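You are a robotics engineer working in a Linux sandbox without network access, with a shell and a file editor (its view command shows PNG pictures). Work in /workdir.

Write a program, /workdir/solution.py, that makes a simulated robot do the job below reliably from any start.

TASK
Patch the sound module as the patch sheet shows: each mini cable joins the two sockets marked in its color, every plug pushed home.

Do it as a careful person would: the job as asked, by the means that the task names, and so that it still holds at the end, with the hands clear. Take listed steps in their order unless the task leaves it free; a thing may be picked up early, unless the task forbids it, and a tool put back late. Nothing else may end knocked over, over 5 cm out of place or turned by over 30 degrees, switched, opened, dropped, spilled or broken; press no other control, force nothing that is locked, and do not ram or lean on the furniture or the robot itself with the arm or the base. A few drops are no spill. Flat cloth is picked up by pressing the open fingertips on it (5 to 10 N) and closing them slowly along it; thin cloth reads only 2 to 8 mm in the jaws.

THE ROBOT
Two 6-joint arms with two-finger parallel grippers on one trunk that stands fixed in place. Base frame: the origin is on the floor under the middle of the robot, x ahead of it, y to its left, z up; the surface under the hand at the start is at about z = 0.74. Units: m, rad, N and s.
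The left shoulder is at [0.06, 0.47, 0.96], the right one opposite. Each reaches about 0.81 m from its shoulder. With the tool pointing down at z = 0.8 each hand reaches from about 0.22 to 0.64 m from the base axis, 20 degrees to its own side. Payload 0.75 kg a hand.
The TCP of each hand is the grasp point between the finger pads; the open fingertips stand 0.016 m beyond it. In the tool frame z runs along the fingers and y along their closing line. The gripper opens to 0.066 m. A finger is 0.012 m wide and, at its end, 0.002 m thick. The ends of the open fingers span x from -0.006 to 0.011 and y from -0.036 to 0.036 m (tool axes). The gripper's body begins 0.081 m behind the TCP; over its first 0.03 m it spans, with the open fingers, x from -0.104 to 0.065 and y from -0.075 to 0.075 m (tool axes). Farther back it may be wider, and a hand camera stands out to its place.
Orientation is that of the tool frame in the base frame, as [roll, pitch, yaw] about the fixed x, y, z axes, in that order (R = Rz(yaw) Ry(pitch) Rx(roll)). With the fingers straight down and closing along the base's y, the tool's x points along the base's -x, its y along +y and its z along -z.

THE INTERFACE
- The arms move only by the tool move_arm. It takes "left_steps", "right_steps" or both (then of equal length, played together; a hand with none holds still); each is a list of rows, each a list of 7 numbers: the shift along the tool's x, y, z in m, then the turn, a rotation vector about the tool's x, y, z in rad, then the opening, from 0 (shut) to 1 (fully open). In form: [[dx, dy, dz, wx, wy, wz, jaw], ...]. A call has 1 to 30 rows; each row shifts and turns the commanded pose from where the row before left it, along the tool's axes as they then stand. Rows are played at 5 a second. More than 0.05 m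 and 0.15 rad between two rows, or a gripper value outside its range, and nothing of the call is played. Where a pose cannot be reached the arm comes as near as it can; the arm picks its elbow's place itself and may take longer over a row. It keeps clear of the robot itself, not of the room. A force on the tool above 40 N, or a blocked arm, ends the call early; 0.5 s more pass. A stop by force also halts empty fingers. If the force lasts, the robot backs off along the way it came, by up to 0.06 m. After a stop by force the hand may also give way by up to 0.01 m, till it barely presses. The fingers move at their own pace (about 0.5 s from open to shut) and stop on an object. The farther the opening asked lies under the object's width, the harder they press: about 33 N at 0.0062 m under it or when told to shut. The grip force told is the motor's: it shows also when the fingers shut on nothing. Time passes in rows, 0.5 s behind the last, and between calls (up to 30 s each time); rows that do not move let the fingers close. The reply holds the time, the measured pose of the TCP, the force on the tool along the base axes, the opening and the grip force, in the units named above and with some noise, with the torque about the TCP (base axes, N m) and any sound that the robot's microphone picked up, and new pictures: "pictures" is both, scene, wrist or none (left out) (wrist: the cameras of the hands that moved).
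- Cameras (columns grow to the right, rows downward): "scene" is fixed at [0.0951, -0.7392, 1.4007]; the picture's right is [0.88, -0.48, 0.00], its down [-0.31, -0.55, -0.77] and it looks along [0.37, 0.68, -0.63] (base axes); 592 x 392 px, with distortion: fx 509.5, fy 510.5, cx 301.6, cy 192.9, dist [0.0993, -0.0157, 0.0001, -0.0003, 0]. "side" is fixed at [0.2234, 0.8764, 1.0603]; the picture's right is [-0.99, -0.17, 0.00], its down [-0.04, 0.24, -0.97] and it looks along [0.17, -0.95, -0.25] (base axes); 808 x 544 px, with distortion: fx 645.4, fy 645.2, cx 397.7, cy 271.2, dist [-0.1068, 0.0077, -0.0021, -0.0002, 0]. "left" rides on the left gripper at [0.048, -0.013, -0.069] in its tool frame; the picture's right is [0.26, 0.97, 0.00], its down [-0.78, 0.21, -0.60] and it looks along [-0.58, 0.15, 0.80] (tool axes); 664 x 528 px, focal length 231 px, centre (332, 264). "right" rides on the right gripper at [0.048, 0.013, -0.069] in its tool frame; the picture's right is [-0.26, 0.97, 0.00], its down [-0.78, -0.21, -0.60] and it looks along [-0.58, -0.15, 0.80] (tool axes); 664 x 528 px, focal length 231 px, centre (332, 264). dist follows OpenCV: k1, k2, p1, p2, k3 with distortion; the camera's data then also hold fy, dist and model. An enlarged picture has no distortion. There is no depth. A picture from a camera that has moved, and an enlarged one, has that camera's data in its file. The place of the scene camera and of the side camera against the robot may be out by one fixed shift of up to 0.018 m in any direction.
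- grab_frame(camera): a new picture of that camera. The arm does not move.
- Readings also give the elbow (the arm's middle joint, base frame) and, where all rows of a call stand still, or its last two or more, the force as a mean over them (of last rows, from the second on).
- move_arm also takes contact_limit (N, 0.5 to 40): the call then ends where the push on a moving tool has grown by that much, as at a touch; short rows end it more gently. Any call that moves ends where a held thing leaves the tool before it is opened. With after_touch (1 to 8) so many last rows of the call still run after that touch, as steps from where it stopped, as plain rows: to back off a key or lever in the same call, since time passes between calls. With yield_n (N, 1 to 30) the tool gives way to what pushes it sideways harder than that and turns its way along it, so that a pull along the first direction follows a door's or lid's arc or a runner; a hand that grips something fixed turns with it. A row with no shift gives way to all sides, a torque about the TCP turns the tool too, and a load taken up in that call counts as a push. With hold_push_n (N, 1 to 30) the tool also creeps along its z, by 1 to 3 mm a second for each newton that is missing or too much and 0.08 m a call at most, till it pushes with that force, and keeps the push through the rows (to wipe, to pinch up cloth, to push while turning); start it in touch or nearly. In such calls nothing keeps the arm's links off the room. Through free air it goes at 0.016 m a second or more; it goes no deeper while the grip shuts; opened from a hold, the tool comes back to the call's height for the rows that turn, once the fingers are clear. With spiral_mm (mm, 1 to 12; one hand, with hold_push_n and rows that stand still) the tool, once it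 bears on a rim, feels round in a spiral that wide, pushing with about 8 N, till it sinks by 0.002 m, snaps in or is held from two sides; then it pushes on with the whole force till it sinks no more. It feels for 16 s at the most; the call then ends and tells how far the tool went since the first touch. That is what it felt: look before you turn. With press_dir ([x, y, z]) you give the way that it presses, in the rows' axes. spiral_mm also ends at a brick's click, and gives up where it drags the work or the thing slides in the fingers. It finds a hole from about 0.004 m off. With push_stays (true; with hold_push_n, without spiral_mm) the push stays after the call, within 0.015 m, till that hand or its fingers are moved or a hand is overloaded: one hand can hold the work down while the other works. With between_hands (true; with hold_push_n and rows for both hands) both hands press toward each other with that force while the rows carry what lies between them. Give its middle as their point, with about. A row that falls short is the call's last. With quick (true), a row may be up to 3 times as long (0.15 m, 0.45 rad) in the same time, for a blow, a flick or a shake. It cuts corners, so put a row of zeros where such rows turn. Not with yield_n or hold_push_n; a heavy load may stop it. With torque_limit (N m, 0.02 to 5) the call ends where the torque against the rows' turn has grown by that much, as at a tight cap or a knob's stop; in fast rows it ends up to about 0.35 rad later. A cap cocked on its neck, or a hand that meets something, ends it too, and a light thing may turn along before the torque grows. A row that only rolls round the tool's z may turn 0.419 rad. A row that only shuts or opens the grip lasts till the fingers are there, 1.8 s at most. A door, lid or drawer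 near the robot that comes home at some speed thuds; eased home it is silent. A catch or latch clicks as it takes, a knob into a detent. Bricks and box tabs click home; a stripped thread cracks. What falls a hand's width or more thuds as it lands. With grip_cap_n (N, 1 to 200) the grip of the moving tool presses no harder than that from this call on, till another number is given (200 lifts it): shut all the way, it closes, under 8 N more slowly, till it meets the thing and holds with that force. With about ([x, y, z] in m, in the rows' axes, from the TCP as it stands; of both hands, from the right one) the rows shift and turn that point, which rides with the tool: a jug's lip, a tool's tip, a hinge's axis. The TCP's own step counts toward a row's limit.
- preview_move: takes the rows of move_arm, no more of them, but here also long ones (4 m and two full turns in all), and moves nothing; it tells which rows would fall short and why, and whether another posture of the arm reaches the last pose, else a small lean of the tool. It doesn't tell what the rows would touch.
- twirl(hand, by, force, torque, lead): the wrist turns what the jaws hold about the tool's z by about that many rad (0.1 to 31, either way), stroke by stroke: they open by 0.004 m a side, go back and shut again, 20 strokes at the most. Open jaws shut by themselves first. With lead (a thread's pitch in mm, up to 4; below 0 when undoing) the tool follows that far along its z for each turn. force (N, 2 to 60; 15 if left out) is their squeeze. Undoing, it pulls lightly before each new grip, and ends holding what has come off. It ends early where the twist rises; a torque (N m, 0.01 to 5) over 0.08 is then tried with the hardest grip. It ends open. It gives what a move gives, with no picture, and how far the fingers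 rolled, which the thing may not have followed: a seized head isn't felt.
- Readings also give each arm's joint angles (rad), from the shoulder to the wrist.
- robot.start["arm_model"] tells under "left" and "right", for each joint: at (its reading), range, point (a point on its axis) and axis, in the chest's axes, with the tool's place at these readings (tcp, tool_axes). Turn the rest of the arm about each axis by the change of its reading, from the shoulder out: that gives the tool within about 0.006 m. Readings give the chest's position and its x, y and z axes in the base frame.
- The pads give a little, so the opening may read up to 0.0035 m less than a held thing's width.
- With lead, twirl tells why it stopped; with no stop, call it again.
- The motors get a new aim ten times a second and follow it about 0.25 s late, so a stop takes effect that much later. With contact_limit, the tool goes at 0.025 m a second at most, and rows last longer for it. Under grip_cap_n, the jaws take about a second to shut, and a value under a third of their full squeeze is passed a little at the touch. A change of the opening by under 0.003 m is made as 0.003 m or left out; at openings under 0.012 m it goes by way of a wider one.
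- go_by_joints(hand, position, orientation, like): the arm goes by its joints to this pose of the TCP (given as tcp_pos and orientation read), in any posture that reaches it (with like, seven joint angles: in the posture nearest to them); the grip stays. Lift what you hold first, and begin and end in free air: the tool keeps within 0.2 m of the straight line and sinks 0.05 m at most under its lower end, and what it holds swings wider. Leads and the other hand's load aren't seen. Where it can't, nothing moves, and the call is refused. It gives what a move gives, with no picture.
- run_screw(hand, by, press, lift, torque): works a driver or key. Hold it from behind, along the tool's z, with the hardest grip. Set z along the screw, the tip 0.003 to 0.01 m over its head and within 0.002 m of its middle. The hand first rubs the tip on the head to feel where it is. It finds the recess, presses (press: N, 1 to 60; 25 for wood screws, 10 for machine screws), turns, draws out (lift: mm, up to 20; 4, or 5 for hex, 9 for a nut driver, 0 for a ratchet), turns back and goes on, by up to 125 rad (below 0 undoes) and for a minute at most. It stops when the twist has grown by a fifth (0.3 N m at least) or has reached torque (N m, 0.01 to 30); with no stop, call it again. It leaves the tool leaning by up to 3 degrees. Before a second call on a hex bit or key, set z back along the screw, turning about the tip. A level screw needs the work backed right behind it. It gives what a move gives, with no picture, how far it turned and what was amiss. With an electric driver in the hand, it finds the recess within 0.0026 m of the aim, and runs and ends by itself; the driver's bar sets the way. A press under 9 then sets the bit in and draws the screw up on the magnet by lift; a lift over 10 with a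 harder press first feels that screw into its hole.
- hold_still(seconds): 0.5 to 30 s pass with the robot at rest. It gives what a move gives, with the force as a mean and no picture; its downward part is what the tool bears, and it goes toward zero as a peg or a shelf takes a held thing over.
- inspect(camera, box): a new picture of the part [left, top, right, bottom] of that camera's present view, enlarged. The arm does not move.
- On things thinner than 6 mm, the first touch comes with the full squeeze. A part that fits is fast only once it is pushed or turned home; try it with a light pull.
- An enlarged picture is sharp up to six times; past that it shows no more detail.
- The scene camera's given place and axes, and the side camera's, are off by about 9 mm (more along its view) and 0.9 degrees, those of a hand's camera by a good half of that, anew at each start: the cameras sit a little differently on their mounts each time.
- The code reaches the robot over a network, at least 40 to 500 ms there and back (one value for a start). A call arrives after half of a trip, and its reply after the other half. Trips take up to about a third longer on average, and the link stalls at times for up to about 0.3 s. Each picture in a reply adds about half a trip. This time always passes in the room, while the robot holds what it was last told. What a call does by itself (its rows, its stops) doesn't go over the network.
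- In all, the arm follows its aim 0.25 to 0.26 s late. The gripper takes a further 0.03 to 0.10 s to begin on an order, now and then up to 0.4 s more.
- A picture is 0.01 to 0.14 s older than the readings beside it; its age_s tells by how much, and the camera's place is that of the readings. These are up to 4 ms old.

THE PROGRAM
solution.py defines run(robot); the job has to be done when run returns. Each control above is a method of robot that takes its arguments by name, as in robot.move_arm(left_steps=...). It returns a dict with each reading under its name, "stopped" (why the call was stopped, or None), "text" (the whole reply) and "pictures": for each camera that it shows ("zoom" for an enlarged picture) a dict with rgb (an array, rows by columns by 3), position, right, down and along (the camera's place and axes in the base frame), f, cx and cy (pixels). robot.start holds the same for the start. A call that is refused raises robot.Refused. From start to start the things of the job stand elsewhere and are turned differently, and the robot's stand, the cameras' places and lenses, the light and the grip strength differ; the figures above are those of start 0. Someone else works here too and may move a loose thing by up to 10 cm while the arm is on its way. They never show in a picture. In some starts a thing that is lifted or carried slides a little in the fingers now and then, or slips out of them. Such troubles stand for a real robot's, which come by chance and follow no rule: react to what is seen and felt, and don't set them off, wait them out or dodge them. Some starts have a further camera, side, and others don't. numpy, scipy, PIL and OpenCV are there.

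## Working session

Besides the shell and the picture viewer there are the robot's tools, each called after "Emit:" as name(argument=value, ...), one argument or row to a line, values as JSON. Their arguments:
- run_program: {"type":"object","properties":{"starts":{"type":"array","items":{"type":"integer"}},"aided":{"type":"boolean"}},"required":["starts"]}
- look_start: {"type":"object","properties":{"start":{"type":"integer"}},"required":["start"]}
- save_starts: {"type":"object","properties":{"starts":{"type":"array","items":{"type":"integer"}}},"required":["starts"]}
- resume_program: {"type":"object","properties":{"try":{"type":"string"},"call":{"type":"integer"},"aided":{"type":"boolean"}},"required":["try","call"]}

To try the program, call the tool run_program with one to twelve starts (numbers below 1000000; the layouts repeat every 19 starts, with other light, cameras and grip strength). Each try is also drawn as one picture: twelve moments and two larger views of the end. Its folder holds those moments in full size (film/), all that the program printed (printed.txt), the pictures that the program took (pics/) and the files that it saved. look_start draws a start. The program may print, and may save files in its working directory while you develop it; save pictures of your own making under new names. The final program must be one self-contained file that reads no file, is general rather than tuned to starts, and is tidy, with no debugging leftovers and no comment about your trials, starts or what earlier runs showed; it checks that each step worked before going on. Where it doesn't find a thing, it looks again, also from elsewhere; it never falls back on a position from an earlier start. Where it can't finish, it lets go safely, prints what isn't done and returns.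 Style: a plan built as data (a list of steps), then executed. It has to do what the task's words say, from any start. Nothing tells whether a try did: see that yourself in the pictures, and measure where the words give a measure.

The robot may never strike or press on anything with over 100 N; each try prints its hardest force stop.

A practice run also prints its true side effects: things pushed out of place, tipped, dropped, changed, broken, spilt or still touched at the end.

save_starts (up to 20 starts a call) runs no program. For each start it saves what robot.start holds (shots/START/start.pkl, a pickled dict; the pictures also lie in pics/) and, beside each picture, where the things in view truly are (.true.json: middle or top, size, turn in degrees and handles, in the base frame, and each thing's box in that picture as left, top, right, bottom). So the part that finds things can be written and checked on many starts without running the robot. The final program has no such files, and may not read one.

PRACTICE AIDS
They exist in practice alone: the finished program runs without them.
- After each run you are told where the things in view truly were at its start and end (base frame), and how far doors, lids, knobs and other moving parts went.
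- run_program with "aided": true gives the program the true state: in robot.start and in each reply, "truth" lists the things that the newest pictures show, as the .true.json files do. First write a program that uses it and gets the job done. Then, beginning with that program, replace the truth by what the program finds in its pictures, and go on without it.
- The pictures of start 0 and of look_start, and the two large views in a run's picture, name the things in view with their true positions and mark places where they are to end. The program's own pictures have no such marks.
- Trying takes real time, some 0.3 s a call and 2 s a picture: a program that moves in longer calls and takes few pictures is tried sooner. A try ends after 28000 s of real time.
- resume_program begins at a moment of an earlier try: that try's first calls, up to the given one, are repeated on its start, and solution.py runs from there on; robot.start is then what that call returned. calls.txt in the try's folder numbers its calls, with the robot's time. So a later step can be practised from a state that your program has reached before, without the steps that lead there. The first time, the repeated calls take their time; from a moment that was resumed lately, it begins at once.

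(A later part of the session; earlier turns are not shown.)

```bash
cd /workdir && cat src/j_socket.py
```

```text
# ---------------------------------------------------------------- plugging in

End = collections.namedtuple("End", "arm socket hold cost")
# The pin's tip hovers over the panel; depths at which it is in the mouth, surely inside, at the spring, and home.
HOVER, IN_MOUTH, INSIDE, AT_SPRING, HOME = 0.009, 0.0008, 0.004, 0.008, 0.0137
OVERLOOK = shift((-0.055, 0, 0.08))
# How far beyond the hole to aim, try after try: a picture tells distances least well.
AIMS = np.array([-0.3, -0.3, -1.5, 0.9, -0.3, -2.7, 2.1]) / 1000
# Once the tip has landed, row by row: the further depth that is asked, and a wiggle of the hand's roll.
WIGGLE = np.transpose([np.linspace(0, 0.004, 9), 0.05 * np.sin(np.arange(9) * np.pi / 2)])


def stations(seats):
    """Where a hand passes that plugs in: at its seat, over it, and on its way back."""
    return np.array([seats, OVERLOOK @ seats, retracted(seats, 0.03), shift(0.07 * Z) @ retracted(seats, 0.03)])


class Patching:
    """Puts a cable's pins into their sockets and pushes them home, while the other hand minds the other end."""

    def __init__(self, rig, handling):
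        self.rig, self.handling, self.world, self.arms = rig, handling, rig.world, rig.arms
        self.order = ()
        self.panel_seen = {}  # for each arm, the panel's pose as its camera last saw it

    # ---- which hand, which socket

    def seats(self, arm, socket, held, standing=None):
        """Tool poses that have a held plug home in a socket, and their costs; other plugs are standing in some sockets."""
        headings = np.arange(-110, 111, 5) * DEG
        poses = upright(held, self.world.socket(socket), PIN, headings)
        joints, margins = arm.solve(stations(poses))
        standing = set(self.world.entered if standing is None else standing) - {socket}
        gaps = self.world.gaps(arm, joints, 0.02, self.world.boxes(standing)).min(0)
        # A push is commanded well below the seat, and the robot refuses commands near its own body.
        gaps = np.c_[gaps, self.world.gaps(arm, arm.solve(shift(-0.06 * Z) @ poses)[0], 0.02, BODY)]
        return poses, (2 * crowding(gaps, 0.025).sum(1) + 3 * cramp((margins.min(0) + 0.05) / 1.75)
                       + 0.5 * (headings - joints[0, :, 0]) ** 2 + 0.3 * headings ** 2)

    def end(self, arm, socket, standing=None):
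        """A cable's end for one hand and one socket, with the best hold and that hold's cost."""
        return min((End(arm, socket, hold, self.seats(arm, socket, hold.plug(), standing)[1].min()) for hold in INSERTS),
                   key=lambda end: end.cost + 6 * end.hold.angle)

    def share_out(self, sockets, standing=None):
        """A cable's two ends: the left socket goes to the left hand."""
        return [self.end(arm, socket, standing) for arm, socket in zip(self.arms, sorted(sockets, key=lambda socket: socket[::-1]))]

    def open_ends(self, colour):
        """The ends of a cable that are not yet home; a last one stays with the hand that holds it."""
        ends = [end for end in self.share_out(self.world.wiring[colour]) if end.socket not in self.world.seated]
        holders = [arm for arm in self.rig.holders() if arm.grip.colour == colour]
        if len(ends) == 1 and holders and ends[0].socket not in self.world.entered:
            return [self.end(holders[0], ends[0].socket)]
        return ends

    def choose_order(self):
        """Sort the cables from left to right and from the back, unless another order leaves the hands much more room."""
        wiring = self.world.wiring
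        plain = sorted(wiring, key=lambda colour: max((column, -row) for row, column in wiring[colour]))

        @functools.cache
        def cost(colour, earlier):
            ends = self.share_out(wiring[colour], [socket for other in earlier for socket in wiring[other]])
            return sum(end.cost ** 2 for end in ends) + 4 * (colour != plain[len(earlier)])

        self.order = min(itertools.permutations(plain),
                         key=lambda order: sum(cost(colour, frozenset(order[:k])) for k, colour in enumerate(order)))
        print('   order', self.order)  # DEV

    def ready(self, end):
        """Whether a hand holds its plug so that it can put it into its socket; less will do once the other plug is home."""
        arm, grip = end.arm, end.arm.grip
        if not grip:
            return False
        leeway = LEEWAY if self.world.seated.intersection(self.world.wiring[grip.colour]) else 1
        cost = self.seats(arm, end.socket, grip.plug @ shift((PIN - AT_SPRING) * Z))[1].min()
        return grip.misfit(arm.side) < leeway and cost < leeway * (end.cost + 8)

    def take_ends(self, colour):
        """Pass the held cable between the hands till both are ready."""
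        for _ in range(4):
            if all(map(self.ready, self.open_ends(colour))):
                self.handling.spread()
                for arm in self.arms:
                    self.handling.see_grip(arm)
            unready = [end for end in self.open_ends(colour) if not self.ready(end)]
            if not unready:
                return
            end = min(unready, key=lambda end: (bool(end.arm.grip), end.arm.pose[2, 3]))
            self.handling.take_hanging(end.arm, end.hold)
        raise Trouble("the plugs sit badly in the hands")

    def pick_last(self, colour):
        """Pick up the loose plug of a cable whose other plug is home."""
        (end,) = self.open_ends(colour)
        self.handling.pick(colour, {arm: min(self.end(arm, end.socket).cost, 8) for arm in self.arms})
        if not self.ready(*self.open_ends(colour)):
            raise Trouble(f"the last {colour} plug sits badly in the hand")

    # ---- over the socket

    def seat_costs(self, end, standing=None):
        """Poses in which an end is nearly home as its hand holds it, or is to hold it, and their costs."""
        arm, (poses, costs) = end.arm, self.seats(end.arm, end.socket, end.hold.plug(), standing)
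        if not arm.grip:
            return poses, costs
        held = arm.grip.plug @ shift(max(0, PIN + 0.002 - clearance(arm.grip.plug, arm.side)) * Z)
        poses, held_costs = self.seats(arm, end.socket, held, standing)
        return poses, held_costs + (0 if arm.grip.firm(arm.side) else costs.clip(0, 20) / 2)

    def leaning(self, arm, socket, offsets, costs, further):
        """Joints that hold a plug at an offset from a socket, leaning away from the robot, so that the slack falls there."""
        which, headings, leans = combinations(np.arange(len(offsets)), np.arange(-90, 91, 15) * DEG, np.array([35, 25, 15, 0]) * DEG)
        turns = rotation(arm.side * level(offsets[which]) * leans[:, None])
        poses = frame(turns, self.world.socket(socket) + offsets[which]) @ upright(arm.grip.plug, np.zeros(3), PLUG_MIDDLE, headings)
        costs = costs[which] - 3 * leans + (headings + arm.side * 40 * DEG) ** 2
        return self.rig.cheapest(arm, poses, costs, "its place over the module", further=further)

    def waiting(self, arm, end, postures):
        """Joints that keep the cable's other end beside a hand that passes through these postures to plug its end in."""
        bearings, rises = combinations(np.arange(60, 121, 15) * DEG, np.array([0.1, 0.125, 0.15]))
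        offsets = about(Z, arm.side * bearings)[..., 0] * np.sqrt((CABLE_REACH - 0.015) ** 2 - rises[:, None] ** 2) + np.outer(rises + 0.02, Z)
        return self.leaning(arm, end.socket, offsets, abs(bearings - 85 * DEG) + 10 * rises,
                            lambda joints: 8 * crowding(gap_between((arm, end.arm), (joints, postures[:, None])).min(0), 0.06))

    def hover(self, end, sibling):
        """Bring a hand over its socket and find the panel; sibling is the socket for the cable's other end."""
        arm, other = end.arm, self.rig.other(end.arm)
        poses, costs = self.seat_costs(end)
        if costs.min() == np.inf:
            raise Trouble(f"the {arm.name} hand cannot reach its socket")
        postures = arm.solve(stations(poses[(costs + self.rig.whim * self.rig.chance.normal(size=len(costs))).argmin()]))[0]
        print('   hover', costs.min().round(2), postures[0].round(2))  # DEV
        arm.jaw = 0 if arm.grip else NARROW / FULL_OPENING
        goals = {arm: postures[1], other: self.waiting(other, end, postures) if other.grip else other.home}
        if arm.grip and sibling in self.world.seated:
            offset = self.world.socket(end.socket) - self.world.socket(sibling) + 0.095 * Z
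            over = self.leaning(arm, sibling, offset[None], np.zeros(1), lambda joints: abs(joints - postures[1]).max(1))
            self.rig.route({arm: over, other: goals.pop(other)})
        self.rig.route(goals)
        self.see_panel(arm, end.socket)

    def see_panel(self, arm, socket):
        """Find the panel afresh in a wide picture, if need be from farther back; notices when the module has been moved."""
        marks = [(PANEL.dot(seated) + 0.014 * Z, self.world.entered[seated]) for seated in self.world.seated]
        for spread in (0.05, 0.15):
            picture = self.rig.look(arm, self.world.socket(socket) + 0.02 * Z, 0.3 + spread)
            guesses = frame(about(X, np.array([0, 4, -4]) * DEG)) @ inverse(picture.pose) @ self.world.panel
            sightings = (PANEL.find(picture, guess, spread, marks) for guess in guesses)
            seen = next((seen for seen in sightings if seen is not None), None)
            if seen is not None:
                self.panel_seen[arm] = picture.pose @ seen
                print('   panel', ((self.panel_seen[arm] - self.world.panel)[:3, 3] * 1e3).round(1), PANEL.last[1], round(PANEL.last[2], 2))  # DEV
                if length(carry(self.panel_seen[arm], PANEL.dot(socket)) - self.world.socket(socket)) < 0.04:
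                    return
                self.world.place_panel([levelled(picture.pose, seen)])
                raise Trouble("the module has moved")
            print('   panel not seen')  # DEV
            self.rig.withdraw(arm, 0.05)
        raise Trouble("the panel was not seen")

    def at_socket(self, arm, socket):
        """The tool's pose relative to a socket, as the panel was last seen."""
        return inverse(self.panel_seen[arm] @ shift(PANEL.dot(socket))) @ arm.pose

    def see_socket(self, arm, socket, held):
        """A close picture of a socket and of a plug that is held so; the panel is found in it afresh."""
        target = (carry(self.panel_seen[arm], PANEL.dot(socket)) + carry(arm.pose, on_axis(held, 0.005))) / 2
        for size, spread in ((0.14, 0.015), (0.3, 0.02)):
            picture = self.rig.look(arm, target, size)
            seen = PANEL.find(picture, inverse(picture.pose) @ self.panel_seen[arm], spread)
            if seen is not None:
                self.panel_seen[arm] = picture.pose @ seen
                return picture
        raise Trouble("the panel was lost from sight")

    def pin(self, arm, socket):
        """The held plug's frame relative to its socket, as both were last seen."""
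        return self.at_socket(arm, socket) @ arm.grip.plug

    def see_pin(self, arm, socket):
        """The frame, relative to its socket, of a held plug whose tip is in the open, from a new picture."""
        if not fit_grip(arm, self.see_socket(arm, socket, arm.grip.plug)):
            self.handling.see_grip(arm)
        p = self.pin(arm, socket); print('   pin', (p[:3, 3] * 1e3).round(1), np.degrees(p[:2, 2]).round(1), PANEL.last[1], round(PANEL.last[2], 2), arm.force, len(arm.grip.sightings))  # DEV
        return self.pin(arm, socket)

    def see_standing(self, arm, socket, colour, held):
        """How deep the plug that should stand in a socket is in it, by the line of sight to its rim; None if none is seen."""
        picture = self.see_socket(arm, socket, held)
        camera = self.at_socket(arm, socket) @ arm.mount
        ranges = np.array([0.002 * X, 0.002 * Y, 0.008 * Z, 0.15 * X, 0.15 * Y]) @ camera[:3, :3]
        plug, merit = fit_plug(picture, picture.likeness(colour), inverse(camera) @ plug_frame(np.zeros(3), -Z, AT_SPRING), ranges, False)
        plug, eye = camera @ plug, camera[:3, 3]
        sight = near_rim(plug, eye) - eye
        depth = PIN - eye[2] - sight[2] * (length(eye[:2]) - BARREL_RADIUS) / length(sight[:2])
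        print('   standing', round(merit, 2), (plug[:3, 3] * 1e3).round(1), np.degrees(plug[:2, 2]).round(1), 'rim', round(depth * 1e3, 1), 'held', ((self.at_socket(arm, socket) @ held)[:3, 3] * 1e3).round(1), arm.force)  # DEV
        return depth if merit > 0.65 and length(on_axis(plug, PIN)[:2]) < 0.006 and length(plug[:2, 2]) < 20 * DEG else None

    def bring(self, arm, socket, held, height):
        """Move the hand so that a plug which is held so stands square, with its tip at a height over the socket."""
        plug, way = arm.pose @ held, height * Z - (self.at_socket(arm, socket) @ held)[:3, 3]
        turn = frame(aligning(plug[:3, 2], -self.panel_seen[arm][:3, 2]), plug[:3, 3] + self.world.panel[:3, :3] @ way)
        self.rig.straight(arm, turn @ shift(-plug[:3, 3]) @ arm.pose, pace=0.4)
        self.panel_seen[arm] = shift((self.world.panel - self.panel_seen[arm])[:3, :3] @ way) @ self.panel_seen[arm]

    def line_up(self, arm, socket):
        """By sight, bring the pin's tip a little over the socket with the plug square to the panel."""
        for height in (0.03, HOVER, HOVER, HOVER):
            self.bring(arm, socket, arm.grip.plug, height)
            pin = self.see_pin(arm, socket)
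            if arm.grip.misfit(arm.side) > LEEWAY:
                self.handling.see_grip(arm)
            if arm.grip.misfit(arm.side) > LEEWAY:
                raise Trouble(f"the {arm.grip.colour} plug has shifted in the {arm.name} hand")
            if length(pin[:3, 3] - HOVER * Z) < 0.005 and length(pin[:2, 2]) < 2.5 * DEG:
                return

    # ---- into the socket

    def steering(self, arm):
        """Joint turns that move the pin's tip.

        First for a metre along each of the panel's axes, by the shoulder and the wrist; then for a metre down by
        the shoulder alone, and how far that takes the tip aside. The other joints rest, and so add no play.
        """
        tip, rear = ((arm.slopes(point) @ self.world.panel[:3, :3]).T for point in on_axis(arm.grip.plug, np.array([0, 0.003])))
        down = SHOULDER / -tip[2, 1]
        return np.linalg.pinv(np.vstack([tip * (SHOULDER + WRIST), (rear - tip) * WRIST]))[:, :3], down, tip @ down + Z

    def peck(self, arm, socket, aim):
        """Aim the tip with the wrist, land it with the shoulder alone, and wiggle it in."""
        for left in range(6, -1, -1):
            way = aim - self.pin(arm, socket)[:3, 3]
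            steer, down, drift = self.steering(arm)
            turns = steer @ way
            height, miss = min(-way[2], turns[1] / down[1]), length((way + drift * way[2])[:2])
            print('      aim', ((way + drift * way[2])[:2] * 1e3).round(1), round(height * 1e3, 1), (turns * 1e3).round(1), arm.looseness[1].round(2))  # DEV
            if not left or (miss < 0.0008 and height > 0.0035):
                break
            if height > 0.0035:
                self.rig.nudge(arm, np.outer((0.5, 1), turns * WRIST))
            else:  # up, and a little down again to take up the shoulder's play
                self.rig.nudge(arm, np.outer(height - HOVER - np.array([0.002, 0.002, 0]), down))
            self.see_pin(arm, socket)
        landing = down * (0.0015 - way[2])
        self.rig.nudge(arm, np.vstack([0.6 * landing, landing + WIGGLE @ (steer @ -Z, np.eye(6)[5])]), free=False)

    def drive(self, arm, socket, depth, force):
        """Push the pin toward a depth in its socket, with the fingers centred over that; tells whether it snapped in."""
        pin = self.pin(arm, socket)
        way = np.r_[-0.7 * on_axis(pin, 0.03)[:2].clip(-0.004, 0.004), min(0, -depth - pin[2, 3])]
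        poses = shift(np.outer((0.4, 0.8, 1, 1, 1, 1, 1), self.world.panel[:3, :3] @ way)) @ arm.pose
        reply = self.rig.press(arm, poses, force * np.array([0.25, 0.6, 1, 1, 1, 0.5, 0]))
        print('   drive', force, "snap" in reply["text"], (way * 1e3).round(1), arm.force)  # DEV
        return "snap" in reply["text"]

    def enter(self, end):
        """Get the pin into its socket, as far as it goes freely. Once it is hidden, the grip that was seen before counts."""
        arm, socket, grip, error = end.arm, end.socket, end.arm.grip, np.zeros(3)
        self.line_up(arm, socket)
        for beyond in AIMS:
            sight = self.at_socket(arm, socket)[:3, :3] @ (grip.plug - arm.mount)[:3, 3]
            print('    try', beyond * 1e3, (error * 1e3).round(1))  # DEV
            self.peck(arm, socket, beyond * level(sight) + error)
            depth, pin = self.see_standing(arm, socket, grip.colour, grip.plug), self.pin(arm, socket)
            if pin[2, 3] > -IN_MOUTH:
                # The tip rests on the panel, so its seen height shows how far its distance is misjudged.
                error = 0.7 * min(pin[2, 3], 0.0008) * sight / sight[2]
            elif length(pin[:2, 3]) < 0.0035 and (pin[2, 3] > -1.1 * INSIDE or length(on_axis(pin, 0.03)[:2]) > 0.0015):
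                self.drive(arm, socket, AT_SPRING, 5)
                depth, pin = self.see_standing(arm, socket, grip.colour, grip.plug), self.pin(arm, socket)
            if pin[2, 3] < -INSIDE and length(pin[:2, 3]) < 0.0045 and (depth is None or depth > INSIDE / 2):
                self.world.entered[socket], grip.socket = grip.colour, socket
                self.world.panel[:2, 3] += (carry(arm.pose, grip.plug[:3, 3]) - self.world.socket(socket))[:2] / 2
                return
            if length(pin[:2, 2]) > 5 * DEG or length(pin[:2, 3]) > 0.009 or pin[2, 3] < -INSIDE / 2:
                self.rig.straight(arm, shift(0.012 * Z) @ arm.pose, pace=0.3)
                self.line_up(arm, socket)
        grip.failures += 1
        raise Trouble(f"the {grip.colour} plug did not find its socket")

    def take_standing(self, end):
        """Grip a plug that stands in its socket."""
        arm, socket, held = end.arm, end.socket, end.hold.plug()
        colour, short = self.world.entered[socket], shift(0.022 * Z) @ held
        self.bring(arm, socket, short, -AT_SPRING)
        depth = self.see_standing(arm, socket, colour, short)
        if depth is None:
            self.world.forget(socket)
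            raise Trouble(f"the {colour} plug no longer stands in its socket")
        for _ in range(4):
            self.bring(arm, socket, held, -depth)
            self.see_socket(arm, socket, held)
            plug = inverse(self.at_socket(arm, socket)) @ plug_frame(np.zeros(3), -Z, depth)
            print('   regrip', ((on_axis(plug, 0.03) - on_axis(held, 0.03)) * 1e3).round(1))  # DEV
            if length(on_axis(plug, 0.03) - on_axis(held, 0.03)) < 0.0025:
                break
        self.handling.shut(arm, colour, end.hold)
        arm.grip.plug, arm.grip.socket = plug, socket

    def push_home(self, end):
        """Push the entered plug till it snaps in, and let go of it. One that is held too flat or jams is gripped anew."""
        arm, socket = end.arm, end.socket
        colour = self.world.entered[socket]
        if arm.grip and not arm.grip.firm(arm.side):
            if self.pin(arm, socket)[2, 3] > 0.001 - AT_SPRING:
                self.drive(arm, socket, AT_SPRING, 5)
            self.handling.let_go(arm)
        for force in (30, 34, 37):
            if not arm.grip:
                self.take_standing(end)
            depth = PIN if self.drive(arm, socket, PIN, force) else self.see_standing(arm, socket, colour, arm.grip.plug)
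            if depth is None or depth < INSIDE / 2:
                arm.grip.socket = None
                self.world.forget(socket)
                raise Trouble(f"the {colour} plug has left its socket")
            if depth > HOME:
                self.world.seated.add(socket)
                self.see_standing(arm, socket, colour, arm.grip.plug)  # DEV
                self.handling.let_go(arm)
                self.rig.withdraw(arm, 0.03)
                return self.rig.straight(arm, shift(0.07 * Z) @ arm.pose)
            if depth > 1.5 * INSIDE:
                self.handling.let_go(arm)
        raise Trouble(f"the {colour} plug did not go home")

    def plug_in(self, colour):
        """Plug in one more end of a cable: one that is under way, or else the more awkward one."""
        sockets = self.world.wiring[colour]

        def urgency(end):
            misfit = end.arm.grip.misfit(end.arm.side) if end.arm.grip else 0
            return end.socket in self.world.entered, self.seat_costs(end, [*self.world.entered, *sockets])[1].min() + 4 * misfit

        end = max(self.open_ends(colour), key=urgency)
        if not (end.arm.grip and end.arm.grip.socket):
            self.hover(end, sockets[1 - sockets.index(end.socket)])
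        if end.socket not in self.world.entered:
            self.enter(end)
        self.push_home(end)
```

```bash
cd /workdir && cat src/k_job.py src/l_run.py dev/hook.py dev/d1.py build.py exp/ed.py
```

```text
# -------------------------------------------------------------------- the job

Step = collections.namedtuple("Step", "subject action arguments", defaults=[()])
PATIENCE, TIME_LIMIT = 12, 1400


class Job:
    """Builds the plan from the present state of things, and anew after every trouble."""

    def __init__(self, robot):
        self.world = World()
        self.rig = Rig(robot, self.world)
        self.arms = self.rig.arms
        self.survey = Survey(self.rig)
        self.handling = Handling(self.rig, self.survey)
        self.patching = Patching(self.rig, self.handling)
        self.troubles = collections.Counter()

    def cable_steps(self, colour):
        """The steps that are left for one cable."""
        handling, patching = self.handling, self.patching
        ends = patching.open_ends(colour)
        loose = [end for end in ends if end.socket not in self.world.entered]
        held = any(arm.grip.colour == colour for arm in self.rig.holders())
        steps = [Step(colour, patching.plug_in, [colour])] * (len(ends) - len(loose))
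        if len(loose) == 2:
            if not held:
                steps += [Step(colour, handling.pick_up, [colour])]
            if not (held and all(map(patching.ready, loose))):
                steps += [Step(colour, patching.take_ends, [colour])]
        elif loose and not (held and patching.ready(*loose)):
            steps += [Step(colour, handling.put_down)] * held + [Step(colour, patching.pick_last, [colour])]
        return steps + [Step(colour, patching.plug_in, [colour])] * len(loose)

    def plan(self):
        """The steps that are left; what has given too much trouble is left out."""
        if not self.patching.order:
            steps = [Step("survey", action) for action in
                     (self.survey.find_module, self.survey.read_sheet, self.survey.find_cables, self.patching.choose_order)]
        else:
            steps = [step for colour in self.patching.order for step in self.cable_steps(colour)]
        return [step for step in steps if self.troubles[step.subject] < PATIENCE and self.rig.time < TIME_LIMIT]

    def recover(self, subject, trouble):
        """Get the hands clear of whatever went wrong, and see what they still hold; now and then, begin the cable anew."""
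        if isinstance(trouble, HeldUp) and [arm.grip.socket for arm in self.rig.holders()] == [None, None]:
            # The cable between the hands has caught on one of them.
            self.handling.let_go(min(self.arms, key=lambda arm: arm.pose[2, 3]))
        for arm in self.arms:
            low = arm.pose[2, 3] < PANEL_Z + 0.07
            if arm.grip and not arm.grip.socket:
                if low:
                    self.rig.straight(arm, shift(0.04 * Z) @ arm.pose, pace=0.35)
                self.rig.set_jaw(arm, 0, grip_cap_n=200)
                self.handling.see_grip(arm)
            elif not arm.grip and (low or arm.jaw == 0 or self.rig.other(arm).grip):
                self.rig.set_jaw(arm, max(NARROW, arm.opening), grip_cap_n=200)
                self.rig.withdraw(arm, 0.06)
        count = self.troubles[subject]
        if count >= PATIENCE or (count % 4 == 0 and subject not in self.world.entered.values()):
            self.handling.put_down()

    def perform(self, steps):
        """Carry steps out till one goes wrong."""
        for step in steps:
            self.rig.whim = 0.3 * min(self.troubles[step.subject], 4)
            try:
                step.action(*step.arguments)
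            except (Trouble, self.rig.robot.Refused) as trouble:
                print(f"{step.subject}: {trouble}")
                self.troubles[step.subject] += 1
                for _ in range(3):
                    with contextlib.suppress(Trouble, self.rig.robot.Refused):
                        return self.recover(step.subject, trouble)
                return

    def finish(self):
        """Let go of everything, park the hands and tell what is not done."""
        self.perform([Step("parking", self.handling.put_down)])
        for arm in self.arms:
            arm.grip, arm.jaw = None, 1.0
        self.perform([Step("parking", self.rig.route, ({arm: arm.home for arm in self.arms},))])
        if not self.world.wiring:
            print("Not done: the module and its patch sheet could not be made out.")
        for colour, sockets in self.world.wiring.items():
            if not all(socket in self.world.seated for socket in sockets):
                print(f"Not done: the {colour} cable is not patched.")


def run(robot):
    job = Job(robot)
    while plan := job.plan():
        job.perform(plan)
    job.finish()
import pickle, traceback, time, sys, os
np.set_printoptions(precision=4, suppress=True, linewidth=190)
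import builtins
def print(*a, **k):
    with open('out.txt', 'a') as f: builtins.print(*a, file=f, **k)
def snapshot(job):
    return dict(world=dict(vars(job.world)), lying=dict(job.survey.lying), order=job.patching.order, panel_seen={a.name: v for a, v in job.patching.panel_seen.items()}, dropped=dict(job.rig.dropped),
                arms=[{k: (dict(vars(v)) if k == 'grip' and v else v) for k, v in vars(a).items() if k != 'lens'} for a in job.arms])
LIMIT = 950
class Spy:
    def __init__(s, robot, n=0, start=None):
        s.r, s.n, s.job, s.start, s.Refused, s.t, s.cpu = robot, n, None, start or robot.start, robot.Refused, 0, 0
        pickle.dump(s.start, open('start.pkl', 'wb'))
    def __getattr__(s, name):
        def f(**kw):
            s.n += 1
            if s.t > LIMIT: raise TimeoutError('dev limit')
            r = getattr(s.r, name)(**kw)
            if 'time' in r: s.t = r['time']
            if s.job:
                pickle.dump(dict(n=s.n, t=s.t, name=name, kw=kw, text=r['text'], truth=r.get('truth'), **snapshot(s.job)), open('log.pkl', 'ab'))
            if 'heard' in r['text']: print('   HEARD', s.n, r['text'][r['text'].index('heard'):][:60].split('\n')[0])
            if 'out of reach' in r['text']: print('   SHORT', s.n, r['text'][r['text'].index('out of reach'):][45:150].split('\n')[0])
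            if r.get('stopped'): print('   STOPPED', s.n, r['stopped'][:200])
            return r
        return f
def traced(obj, spy, names):
    for name in names:
        def wrap(f, name=name):
            def g(*a, **k):
                print(f'[{spy.n} t={spy.t:.0f} cpu={time.process_time():.0f} w={time.strftime("%H:%M:%S")}] {name}', *[(x.arm.name, x.socket, round(float(x.hold.angle) / DEG)) if isinstance(x, End) else getattr(x, 'name', x) for x in a[:1] if isinstance(x, (str, End, Arm))])
                if name == 'pick' and spy.job.world.seated: spy.grab_frame(camera='scene')
                return f(*a, **k)
            return g
        if hasattr(obj, name): setattr(obj, name, wrap(getattr(obj, name)))
STEPS = ['take_standing', 'pick', 'swivel', 'lift', 'take_hanging', 'hover', 'spread', 'enter', 'push_home', 'recover', 'finish', 'put_down', 'check']
def spied(spy):
    job = spy.job = Job(spy)
    for o in (job, job.handling, job.patching): traced(o, spy, STEPS)
    return job
def fresh(robot): return spied(Spy(robot))
def resumed(robot, run, n):
    d = '/workdir/runs/' + run + '/'
    job = spied(Spy(robot, n, pickle.load(open(d + 'start.pkl', 'rb'))))
    f = open(d + 'log.pkl', 'rb'); out = open('log.pkl', 'ab')
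    while True:
        try: e = pickle.load(f)
        except EOFError: break
        if e['n'] > n: break
        pickle.dump(e, out)
    out.close()
    vars(job.world).update(e['world']); job.survey.lying = e['lying']; job.patching.order = e['order']; job.patching.panel_seen = {a: e['panel_seen'][a.name] for a in job.arms if a.name in (e['panel_seen'] or {})}
    for a, v in zip(job.arms, e['arms']):
        vars(a).update(v)
        if a.grip: g = Grip(None, None); vars(g).update(a.grip); a.grip = g
        if 'left_tcp_pos' in robot.start: a.read(robot.start)
    return job
def tb(): print(''.join(traceback.format_exception(sys.exc_info()[1], limit=-4))[-1200:])
def run(robot):
    job = fresh(robot)
    try:
        while (plan := job.plan()) and job.troubles.total() < 14:
            job.perform(plan)
        job.finish()
    except Exception: tb()
import sys,glob
parts=sorted(glob.glob('/workdir/src/[a-z]_*.py'))
code=''.join(open(p).read() for p in parts)
open('/workdir/exp/core.py','w').write(code)
if len(sys.argv)>1:
    if sys.argv[1]=='final': code=''.join(l for l in code.splitlines(True) if '# DEV' not in l)
    else: code+='\n\n'+open('/workdir/dev/hook.py').read()+open(sys.argv[1]).read()
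    compile(code,'solution.py','exec')
    open('/workdir/solution.py','w').write(code)
def path(p): return p if '/' in p else f'/workdir/src/{p}.py'
def sub(p,a,b,n=1):
    p=path(p); s=open(p).read(); assert s.count(a)>=1,(p,a); open(p,'w').write(s.replace(a,b) if n==0 else s.replace(a,b,n))
def between(p,a,b,new):
    p=path(p); s=open(p).read(); i=s.index(a); j=s.index(b,i) if b else len(s); open(p,'w').write(s[:i]+new+s[j:])
```

```bash
cd /workdir && cat exp/t86.py; echo ------; cat exp/t90.py; echo ------; cat exp/t89.py; echo -----; cat exp/t91.py; cat exp/mall.sh; ls exp | head -200 | tr '\n' ' '
```

```text
from dv import *
from t83 import pic
from multiprocessing import Pool
def crop(p,a,F=620):
    # fixed virtual camera round the fingertips
    mid=carry(inverse(a['mount']),np.array([.0045,0,.008])); c=mid[:2]/mid[2]*F; W,H=300,560
    sc=F/p.focus; cen=np.array([W/2,H/2])-c
    M=np.array([[sc,0,cen[0]-sc*p.centre[0]],[0,sc,cen[1]-sc*p.centre[1]]])
    return cv2.warpAffine(p.rgb,M,(W,H),flags=cv2.INTER_CUBIC,borderMode=cv2.BORDER_REPLICATE),cen
def merged(ims,cen,a,F=620,how=np.median):
    p=Picture(dict(rgb=how(ims,0),f=F,cx=cen[0]+.5,cy=cen[1]+.5,right=X,down=Y,along=Z,position=(0,0,0)))
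    p.hide(carry(inverse(a['mount']),finger_corners(a['opening'],-a['side']))); return p
def fit(p,c,a,g):
    tool=inverse(a['mount']); along,across=about(Y,np.arctan2(g[0,2],g[2,2]))[:,[2,0]].T
    plug,m=fit_plug(p,p.likeness(c['colour']),tool@g,GRIP_RANGES[:,None]*[along,across,Y,across,Y]@tool[:3,:3].T); return a['mount']@plug,m
def work(cr):
    c,r=cr
    last=c['lands'][0] if c['lands'] else 1e9
    idx=[i for i,x in enumerate(r) if x[0]<last]
    i0=max([i for i in idx if r[i][1]-r[i][2]>.33]+[0]); idx=[i for i in idx if i>=i0]
    a=c['pics'][idx[-1]][4]; g=c['pics'][idx[-1]][3]
    crops=[crop(pic(c['pics'][i][1],a),a) for i in idx]; ims=[x[0] for x in crops]
    out=dict(online=g,last=r[idx[-1]][8])
    def med(ii):
        t,b=np.median([on_axis(r[i][8],np.array([0,.04])) for i in ii],0); return plug_frame(t,unit(t-b))
    out['median']=med(idx); out['median5']=med(idx[-5:])
    out['close']=med([i for i in idx if r[i][6]>450] or idx)
    pm=merged(ims,crops[0][1],a); out['image']=fit(pm,c,a,g)[0]
    out['mean']=fit(merged(ims,crops[0][1],a,how=np.mean),c,a,g)[0]
    return out,len(idx),pm.rgb.astype(np.uint8)
if __name__=='__main__':
    C=pickle.load(open('seq.pkl','rb')); R=pickle.load(open('seqfit.pkl','rb'))
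    D=[(c,r) for c,r in zip(C,R) if c['truth']]
    E=Pool(2).map(work,D)
    for k in E[0][0]:
        err=[]
        for (c,r),(e,_,_) in zip(D,E):
            T=c['truth'][0]; eye=(T@c['pics'][0][4]['mount'])[:3,3]; tip=(T@e[k])[:3,3]; s=level(tip-eye)
            err.append((tip@s,tip@np.cross(Z,s)))
        err=np.array(err)*1e3; m=np.median(err,0); print(k,m.round(2),err.std(0).round(2),np.percentile(abs(err-m),[50,80,95],axis=0).T.round(2).tolist())
    mont([e[2][:,:,::-1] for e in E[::5]],9,206)
------
from dv import *
x,y,z=combinations(*[np.arange(-6,6.1,1)/1e3]*2,np.arange(2,15,1)/1e3); V=np.c_[x,y,z][np.hypot(x,y)<.0062]
rows=[]
for run,sock,col,others,seq,nxt in pickle.load(open('enters.pkl','rb')):
    others=others-{col}; seq=[s for s in seq if s[6]]
    if not others or len(seq)<2: continue
    def cov(s):
        a,p=seen(s[2],s[1]); return p,np.array([covered(p,carry(s[3],V)[None],[c])[0] for c in sorted(others)])
    hov=[s for s in seq[1:] if .002<s[4]<.015]
    if not hov: continue
    (p0,c0),(p1,c1),(p2,c2),(p3,c3)=cov(seq[0]),cov(hov[0]),cov(hov[-1]),cov(seq[-1])
    A=(c0&c1).any(0); B=(c2&c3).any(0)
    rows.append((A.sum(),B.sum(),run,sock,seq[0],hov[0],p0,p1,A))
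rows.sort(key=lambda x:-x[0]); print(len(rows),[(r[2][-2:],r[3],int(r[0]),int(r[1])) for r in rows if r[0] or r[1]]); ims=[]
for a,b,run,sock,s0,s1,p0,p1,A in rows[:9]:
  for s,p in((s0,p0),(s1,p1)):
    im=cv2.imread(s[1]); u=p.pixel(carry(inverse(p.pose)@s[3],V)); mid=u.mean(0); sc=310/190
    M=np.array([[sc,0,-sc*mid[0]+155],[0,sc,-sc*mid[1]+150]]); im=cv2.warpAffine(im,M,(310,310),flags=cv2.INTER_CUBIC); dots(im,u[A]*sc+M[:,2],(0,255,0),1); text(im,f'{run[-2:]} {s[0]} {sock} {a}'); ims.append(im)
mont(ims,6,310)
------
from dv import *
import re
out=[]
for s in range(36,48):
    run=f'031_start{s}'; L=log(run); S={n:f for n,e,f in shots(run)}
    heads=[(int(m[1]),m[2],m[3]) for l in open(f'/workdir/runs/{run}/out.txt') if (m:=re.match(r'\[(\d+) .*?\] (\w+)(.*)',l))]
    for (n0,name,arg),(n1,nxt,_) in zip(heads,heads[1:]+[(max(L)-1,'','')]):
        if name!='enter': continue
        hand,sock,_=eval(arg); k=int(hand=='right'); seq=[]
        for n in range(n0+1,n1+1):
            if n in S and n+1 in L and L[n]['kw']['camera']==hand and L[n]['kw'].get('box') and hand in L[n+1]['panel_seen']:
                e=L[n]; a=e['arms'][k]
                if not a['grip']: continue
                P=L[n+1]['panel_seen'][hand]@shift(PANEL.dot(sock))
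                seq.append((n,S[n],e,P,(inverse(P)@a['pose']@a['grip']['plug'])[2,3],L[n]['panel_seen'][hand],not np.allclose(L[n]['panel_seen'][hand],L[n+1]['panel_seen'][hand])))
        if seq: out.append((run,sock,seq[0][2]['arms'][k]['grip']['colour'],set(seq[0][2]['world']['entered'].values()),seq,nxt))
pickle.dump(out,open('enters.pkl','wb')); print(len(out))
-----
from dv import *
from multiprocessing import Pool
def work(x):
    run,sock,col,others,seq,nxt=x; rows=[]
    for n,f,e,P,z,before,ok in seq:
        a,p=seen(e,f)
        if p.focus>450: continue
        g=inverse(p.pose)@before; PANEL.find(p,g,.015); fit=PANEL.last
        d=PANEL.dot(sock); dev=(inverse(g)@fit[0]); rows.append((run,n,sock,ok,fit[1],fit[2],(carry(dev,d)-d)*1e3,np.degrees(length(rotation_vector(dev))),f,fit[0],e,z))
    return rows
if __name__=='__main__':
    R=sum(Pool(2).map(work,pickle.load(open('enters.pkl','rb'))),[]); pickle.dump(R,open('track.pkl','wb'))
    G=[r for r in R if r[5]>.6]; print(len(R),len(G),np.percentile([abs(r[6]) for r in G],[50,90,99],axis=0),np.percentile([r[7] for r in G],[50,90,99]))
    for r in R:
        if r[5]<.5 or r[4]<40: print(r[0][-2:],*r[1:5],round(r[5],2),r[6].round(1),r[7].round(1),round(r[11]*1e3))
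#!/bin/bash
cd /workdir/exp
python3 mock.py 0 1 2 3 4 5 6 7 8 9 "$@" > /tmp/m1.txt 2>&1 & python3 mock.py 10 11 12 13 14 15 16 17 18 "$@" > /tmp/m2.txt 2>&1; wait
cat /tmp/m1.txt /tmp/m2.txt | cut -c1-${W:-400} | sed -E "s/np.float64//g; s/'//g" | head -${N:-70}
D.npy D28.pkl __pycache__ cam.py cj.py core.py core_028.py core_029.py de.pkl de.py de2.pkl de2.py ds.py dv.py e1.py e2.py e3.py ed.py entered.pkl enters.pkl fr.py fr2.py geo.py gs.py hp.py inhand.pkl inhand2.pkl lay.pkl lay.py lg.sh lib.py mall.sh mock.py mod0.pkl mod0.py mont.py mounts.pkl moves.pkl newfit.py pk.py pz.py q1.py seq.pkl seqfit.pkl sheet0.py standing.pkl sw.py t1.py t10.py t11.py t12.py t13.py t14.py t15.py t16.py t17.py t18.py t19.py t2.py t20.py t21.py t22.py t23.py t24.py t25.py t3.py t30.py t31.py t32.py t33.py t34.py t35.py t36.py t37.py t38.py t39.py t4.py t40.py t41.py t42.py t43.py t44.py t45.py t46.py t47.py t48.py t49.py t5.py t50.py t51.py t52.py t53.py t54.py t55.py t56.py t57.pkl t57.py t58.py t59.py t6.py t60.pkl t60.py t61.py t62.py t63.py t64.py t7.py t70.py t71.py t72.py t73.py t74.py t75.py t76.py t77.py t78.py t8.py t80.py t81.py t82.py t83.py t84.py t85.py t86.py t87.py t88.py t89.py t9.py t90.py t91.py track.pkl vis.py 
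```

```bash
cd /workdir && cat exp/mock.py; cat exp/dv.py; cat exp/lg.sh
```

```text
import sys; sys.path.insert(0,'/workdir/exp')
import core, pickle, time, traceback, numpy as np
from core import *
np.set_printoptions(precision=3, suppress=True, linewidth=190)
LAY=pickle.load(open('/workdir/exp/lay.pkl','rb'))
WIRING={'green':[(1,1),(1,2)],'yellow':[(1,0),(1,3)],'red':[(0,3),(2,4)],'purple':[(0,1),(1,4)],'blue':[(0,4),(2,5)],'orange':[(0,2),(1,5)]}
V='-v' in sys.argv; BAND='-b' in sys.argv
core.print=(lambda *a,**k: print(*a)) if V else (lambda *a,**k: print('    !',*a) if not str(a[0]).startswith(' ') else None)
class Fake:
    class Refused(Exception): pass
    def __init__(s,n):
        s.start=pickle.load(open(f'/workdir/shots/{n}/start.pkl','rb')); s.arms=[Arm(h,s.start) for h in HANDS]
        s.cmd={a.name:a.pose.copy() for a in s.arms}; s.t=0; s.job=None; s.worst={}; s.step=''; s.times={}; s.info=None; s.band=None; s.needs={}
    def tick(s,dt): s.t+=dt; s.times[s.step.split()[0]]=s.times.get(s.step.split()[0],0)+dt
    def reply(s,text=''):
        r=dict(text=text,stopped=None,time=s.t)
        for a in s.arms:
            T=a.links(a.joints)[0]
            r.update({a.name+'_tcp_pos':T[:3,3],a.name+'_orientation':Rotation.from_matrix(T[:3,:3]).as_euler('xyz'),a.name+'_opening':a.opening,a.name+'_wrist_force':[0,0,0]})
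        return r
    def note(s,k,v):
        if v<s.worst.get(k,(9,))[0]: s.worst[k]=(round(float(v),3),s.step,s.info)
    def move_arm(s,**kw):
        n=max(len(kw.get(a.name+'_steps',[])) for a in s.arms); assert 1<=n<=30,n
        pressing=sys._getframe(2).f_code.co_name=='press'
        for i in range(n):
            for a in s.arms:
                if a.name+'_steps' in kw:
                    row=np.array(kw[a.name+'_steps'][i]); assert length(row[:3])<=.05 and length(row[3:6])<=.15 and 0<=row[6]<=1,(row,s.step)
                    s.cmd[a.name]=s.cmd[a.name]@frame(rotation(row[3:6]),row[:3]); q,m=a.solve(s.cmd[a.name])
                    a.joints=np.clip(a.joints,q-a.play(q),q+a.play(q)); a.opening=row[6]*.066 or .0095
                    s.info=(a.name,[sys._getframe(k).f_code.co_name for k in (2,3,4)],i,n,q.round(2).tolist()); s.note('margin',m)
                    if not pressing and s.job.world.panel is not None:
                        g=s.job.world.gaps(a,a.joints)
                        if 'pick' not in s.step or 'swivel' in s.info[1]: s.note('table',g[0])
                        s.note('deck',g[1:4].min()); s.note('module',g[4:6].min())
                        if len(g)>7: s.note('plugs',g[6:-1].min() if a.opening<.02 else 1)
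                        if len(g)>6: s.note('sheet',g[-1])
            s.note('arms',gap_between(s.arms,[a.joints for a in s.arms]))
            s.band_step()
        s.tick(n/5+0.8)
        return s.reply('snap' if pressing and n==7 and sys._getframe(4).f_code.co_name=='push_home' and sys._getframe(3).f_locals['force']>10 else '')
    def band_step(s):
        J=s.job; G=[a.grip for a in J.arms]; col=[g.colour for g in G if g]
        if not col or not BAND: s.band=None; return
        plugs=[]
        for a,g in zip(s.arms,G):
            if g: plugs.append(a.links(a.joints)[0]@g.plug)
            else:
                k=[k for k in J.world.seated if J.world.entered[k]==col[0]]
                if not k: s.band=None; return
                plugs.append(plug_frame(J.world.socket(k[0]),-Z,PIN))
        E=np.array([on_axis(p,PLUG_END+.012) for p in plugs]); S=[a.spheres(a.joints) for a in s.arms]
        C=np.vstack([c for c,r in S]); R=np.hstack([r for c,r in S])+.001
        if s.band is None: s.band=np.linspace(E[0],E[1],40); s.prev=(E,C)
        E0,C0=s.prev; n=int(max(abs(C-C0).max(),abs(E-E0).max())/.002)+2; B=s.band
        for f in np.linspace(0,1,n+1)[1:]:
            c=C0+(C-C0)*f; B[[0,-1]]=E0+(E-E0)*f
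            for it in range(3):
                for _ in range(2): B[1:-1]=(B[:-2]+B[2:]+B[1:-1])/3
                d=B[1:-1,None]-c; l=length(d); B[1:-1]+=(d/l[...,None]*(R-l).clip(0)[...,None]).sum(1)
            w=np.r_[0,np.cumsum(length(np.diff(B,axis=0)))]; B=np.transpose([np.interp(np.linspace(0,w[-1],40),w,x) for x in B.T])
        s.band=B; s.prev=(E,C); need=w[-1]+.024; s.needs.setdefault(s.step,[]).append(round(need*1000))
        if not (s.info[1][1]=='straight' and s.info[1][2]=='take_hanging'): s.note('-need',-need)
    def grab_frame(s,camera): pass
    def hold_still(s,seconds): s.tick(seconds+.3); return s.reply()
class Pic:
    def __init__(s,pose): s.pose=pose
    def shows(s,p): return np.ones(p.shape[:-1],bool)
    def likeness(s,c): return np.zeros((8,8),np.float32)
    def pixel(s,p): return p[...,:2]*0
def trial(n,seed=0):
    rng=np.random.default_rng(n+100*seed); L=LAY[n]; robot=Fake(n); job=robot.job=Job(robot)
    def look(arm,target=None,size=0):
        robot.tick(.4)
        if target is not None:
            px=arm.lens.pixel(carry(inverse(arm.pose@arm.mount),target)); robot.note('view',min(px.min(),(arm.lens.size-px).min())/1000)
        return Pic(arm.pose@arm.mount)
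    job.rig.look=look
    PANEL.find=lambda p,g,s,m=(): inverse(p.pose)@L['panel']; PANEL.last=(0,0,0); core.find_mount=lambda p,m,o: m
    def read_sheet():
        guess=frame(about(Y,-SHEET_SLOPE),job.world.panel[:3,3]+(0.22,0,0.135)); job.world.sheet=guess@shift(0.04*Z)
        arm=sorted(job.arms,key=lambda arm:-arm.side*guess[1,3])[0]; other=job.rig.other(arm)
        job.rig.route({arm:job.survey.view(arm,guess[:3,3],0.36,60*DEG),other:other.home}); job.world.sheet=L['sheet']; job.world.wiring=WIRING
    job.survey.read_sheet=read_sheet
    lying={c:[plug_frame(np.array(p),about(Z,np.radians(y-90))[:,0],0.025) for p,y in v.items()] for c,v in L['plugs'].items()}
    for c in WIRING: lying.setdefault(c,[plug_frame(np.array([.38,-.4,.745]),-X,.025)])
    hang={}
    def plugs_in(picture,colour,plane,spread,*a):
        holders=[a for a in job.arms if a.grip]
        if holders:
            if 0 not in hang or length(hang[0][:3,2]-plane[:3,0])>1e-3: hang[0]=plug_frame(plane[:3,3]+rng.normal(size=3)*(.025,.025,.005)*(1 if spread>.05 else .4),unit(-Z+rng.normal(size=3)*.12),PLUG_MIDDLE)
            return [hang[0]]
        return [p for p in lying[colour] if length(on_axis(p,PLUG_MIDDLE)[:2]-plane[:2,3])<spread+.01]
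    core.plugs_in=plugs_in
    def fit_grip(arm,picture):
        g=arm.grip
        if not hasattr(g,'seen'):
            g.seen=1
            if sys._getframe(2).f_code.co_name=='swivel': g.plug=Hold(rng.uniform(57,63)*DEG,rng.uniform(.024,.029),rng.uniform(.002,.005)).plug()
            else: g.plug=plug_frame(on_axis(g.plug,.033),unit(g.plug[:3,2]+(.03,0,-.03)+rng.normal(size=3)*(.03,.1,.03)),.033+rng.normal()*.0015)
        return True
    core.fit_grip=fit_grip; core.fit_plug=lambda picture,likeness,plug,*a: (plug,1)
    for name in ('take_standing','swivel','lift','take_hanging','hover','spread','enter','push_home','put_down','resting'):
        for o in (job.handling,job.patching):
            if hasattr(o,name):
                def wrap(f,name=name):
                    def g(*a):
                        before=robot.step
                        robot.step=' '.join([name+('.pick' if name in ('swivel','put_down') else ''),(before+' -').split()[1]]+[f'{e.arm.name[0]}{e.socket}{round(float(e.hold.angle)/DEG)}' for e in a[:1] if isinstance(e,End)])
                        if V: print(robot.step)
                        try: return f(*a)
                        finally: robot.step=before
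                    return g
                setattr(o,name,wrap(getattr(o,name)))
    if '-f' in sys.argv:
        done=set(); H=job.handling; P=job.patching
        def once(k): return k not in done and not done.add(k)
        plug_in=P.plug_in; let_go=H.let_go; swivel=H.swivel; cs=list(WIRING); cs=cs[n%6:]+cs[:n%6]
        def my_plug_in(c):
            half=bool(set(WIRING[c])&job.world.seated); arm=job.rig.holders()[0]
            if c==cs[0] and half and once(c):
                at=arm.pose[:3,3]*(1,1,0)+(-.03,0,0); at[2]=.79 if job.world.over_module(at,0) else .745
                lying[c]=[plug_frame(at,about(Z,rng.uniform(0,6.3))[:,0],PLUG_MIDDLE)]; arm.opening=0; job.rig.check_grips()
            if c==cs[1] and half and once(c): arm.grip.plug=Hold(72*DEG,.03,.004).plug(); raise Trouble('fault bad last')
            if c==cs[2] and once(c): job.troubles[c]+=3; raise Trouble('fault restart')
            return plug_in(c)
        my_plug_in.__name__='plug_in'; P.plug_in=my_plug_in
        def my_let_go(arm):
            if not arm.grip.socket and arm.pose[2,3]<.8:
                p=arm.pose@arm.grip.plug; lying[arm.grip.colour]=[plug_frame(on_axis(p,.03)*(1,1,0)+.745*Z,level(p[:3,2]),.03)]
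            let_go(arm)
        H.let_go=my_let_go
        def my_swivel(arm,pose):
            swivel(arm,pose)
            if arm.grip.colour==cs[3] and once(cs[3]): arm.grip.plug=Hold(75*DEG,.03,.004).plug()
        H.swivel=my_swivel
    t0=time.process_time()
    def named(step):
        def f(*a):
            robot.step=f"{step.action.__name__} {step.subject} "+' '.join(f'{e.arm.name[0]}{e.socket}{round(float(e.hold.angle)/DEG)}' for e in a[:1] if isinstance(e,End))
            if V: print(robot.step)
            step.action(*a)
        return step._replace(action=f)
    while plan:=job.plan(): job.perform([named(s) for s in plan])
    robot.step='finish'; job.finish()
    print(n,'seated',len(job.world.seated),'t',round(robot.t),'cpu',round(time.process_time()-t0),dict(job.troubles),''.join(c[0] for c in job.patching.order))
    lim=dict(margin=-.03,table=.005,deck=.01,module=.001,plugs=.003,sheet=.01,arms=.02,view=.03); lim["-need"]=-.28
    print('    ',{k:v for k,v in robot.worst.items() if v[0]<lim[k]})
    if V: print(*[f'{k} {v[::2]}' for k,v in robot.needs.items() if max(v)>275],sep='\n')
    return robot
Arm.give=lambda s,f: np.zeros(6)
if __name__=='__main__':
    for n in [int(a) for a in sys.argv[1:] if a.isdigit()] or range(19):
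        try: r=trial(n)
        except Exception: print(n,traceback.format_exc(limit=-1)[-300:])
    print({k:round(v) for k,v in r.times.items()})
import sys; sys.path.insert(0,'/workdir/exp')
from core import *; import json,glob,pickle,time
np.set_printoptions(precision=4, suppress=True, linewidth=170)
def data(f):
    d=json.load(open(f[:-4]+'.json')); d['rgb']=cv2.imread(f)[:,:,::-1].copy(); return d
def load(f): return Picture(data(f))
def pics(run): return [f for f in sorted(glob.glob(f'/workdir/runs/{run}/pics/*.png')) if '/000_' not in f]
def dots(im,U,col=(0,255,0),r=1):
    for u in np.reshape(U,(-1,2)):
        if abs(u).max()<3000: cv2.circle(im,tuple(np.round(u*8).astype(int)),int(8*r),col,-1,cv2.LINE_AA,3)
def mont(ims,n,w,name='a'):
    ims=[cv2.resize(a,(w,int(w*a.shape[0]/a.shape[1])),interpolation=cv2.INTER_AREA if w<a.shape[1] else cv2.INTER_CUBIC) for a in ims]
    h=max(a.shape[0] for a in ims); ims=[np.pad(a,((0,h-a.shape[0]),(0,0),(0,0))) for a in ims]
    while len(ims)%n: ims.append(ims[0]*0)
    cv2.imwrite(f'/workdir/v/{name}.png',np.vstack([np.hstack(ims[i:i+n]) for i in range(0,len(ims),n)]))
def text(im,t,y=18,s=0.7): cv2.putText(im,str(t),(4,y),0,s,(0,0,0),4); cv2.putText(im,str(t),(4,y),0,s,(0,255,255),1)
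def log(run):
    out=[]; f=open(f'/workdir/runs/{run}/log.pkl','rb')
    while True:
        try: out.append(pickle.load(f))
        except EOFError: return {e['n']:e for e in out}
def drawplug(im,p,plug,col=(0,255,0),r=1.5):
    dots(im,p.pixel(plug_outline(plug)[0]),col,r); dots(im,p.pixel(plug[:3,3]),(255,255,0),2)
class O: pass
def shots(run):
    """(n, entry, file) for each picture call of a run"""
    L=log(run); own=[e for n,e in sorted(L.items()) if e['name'] in('inspect','grab_frame')]; F=pics(run)
    return [(e['n'],e,f) for e,f in zip(own[::-1],F[::-1])][::-1]
def seen(e,f):
    a=O(); vars(a).update([a for a in e['arms'] if a['name']==e['kw']['camera']][0]); p=load(f); p.pose=a.pose@a.mount
    if a.grip: g=O(); vars(g).update(a.grip); a.grip=g
    for sign in [-a.side] if a.grip else [-1,1]: p.hide(carry(inverse(a.mount),finger_corners(a.opening,sign)))
    return a,p
def ang(g): return np.degrees(np.arctan2(g[:2,2],g[2,2])).round(1)
def shots(run):
    L=log(run); own=[e for n,e in sorted(L.items()) if e['name'] in('inspect','grab_frame')]; F=[f for f in pics(run)]
    return [(e['n'],e,f) for e,f in zip(own[::-1],F[::-1])][::-1]
#!/bin/bash
cut -c1-${W:-130} /workdir/runs/$1/out.txt | sed -E 's/ cpu=[0-9]+ w=[0-9:]+//; s/ +/ /g' | grep -v -E "^ (${X:-zzz}|option|aim|feel)" 
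```

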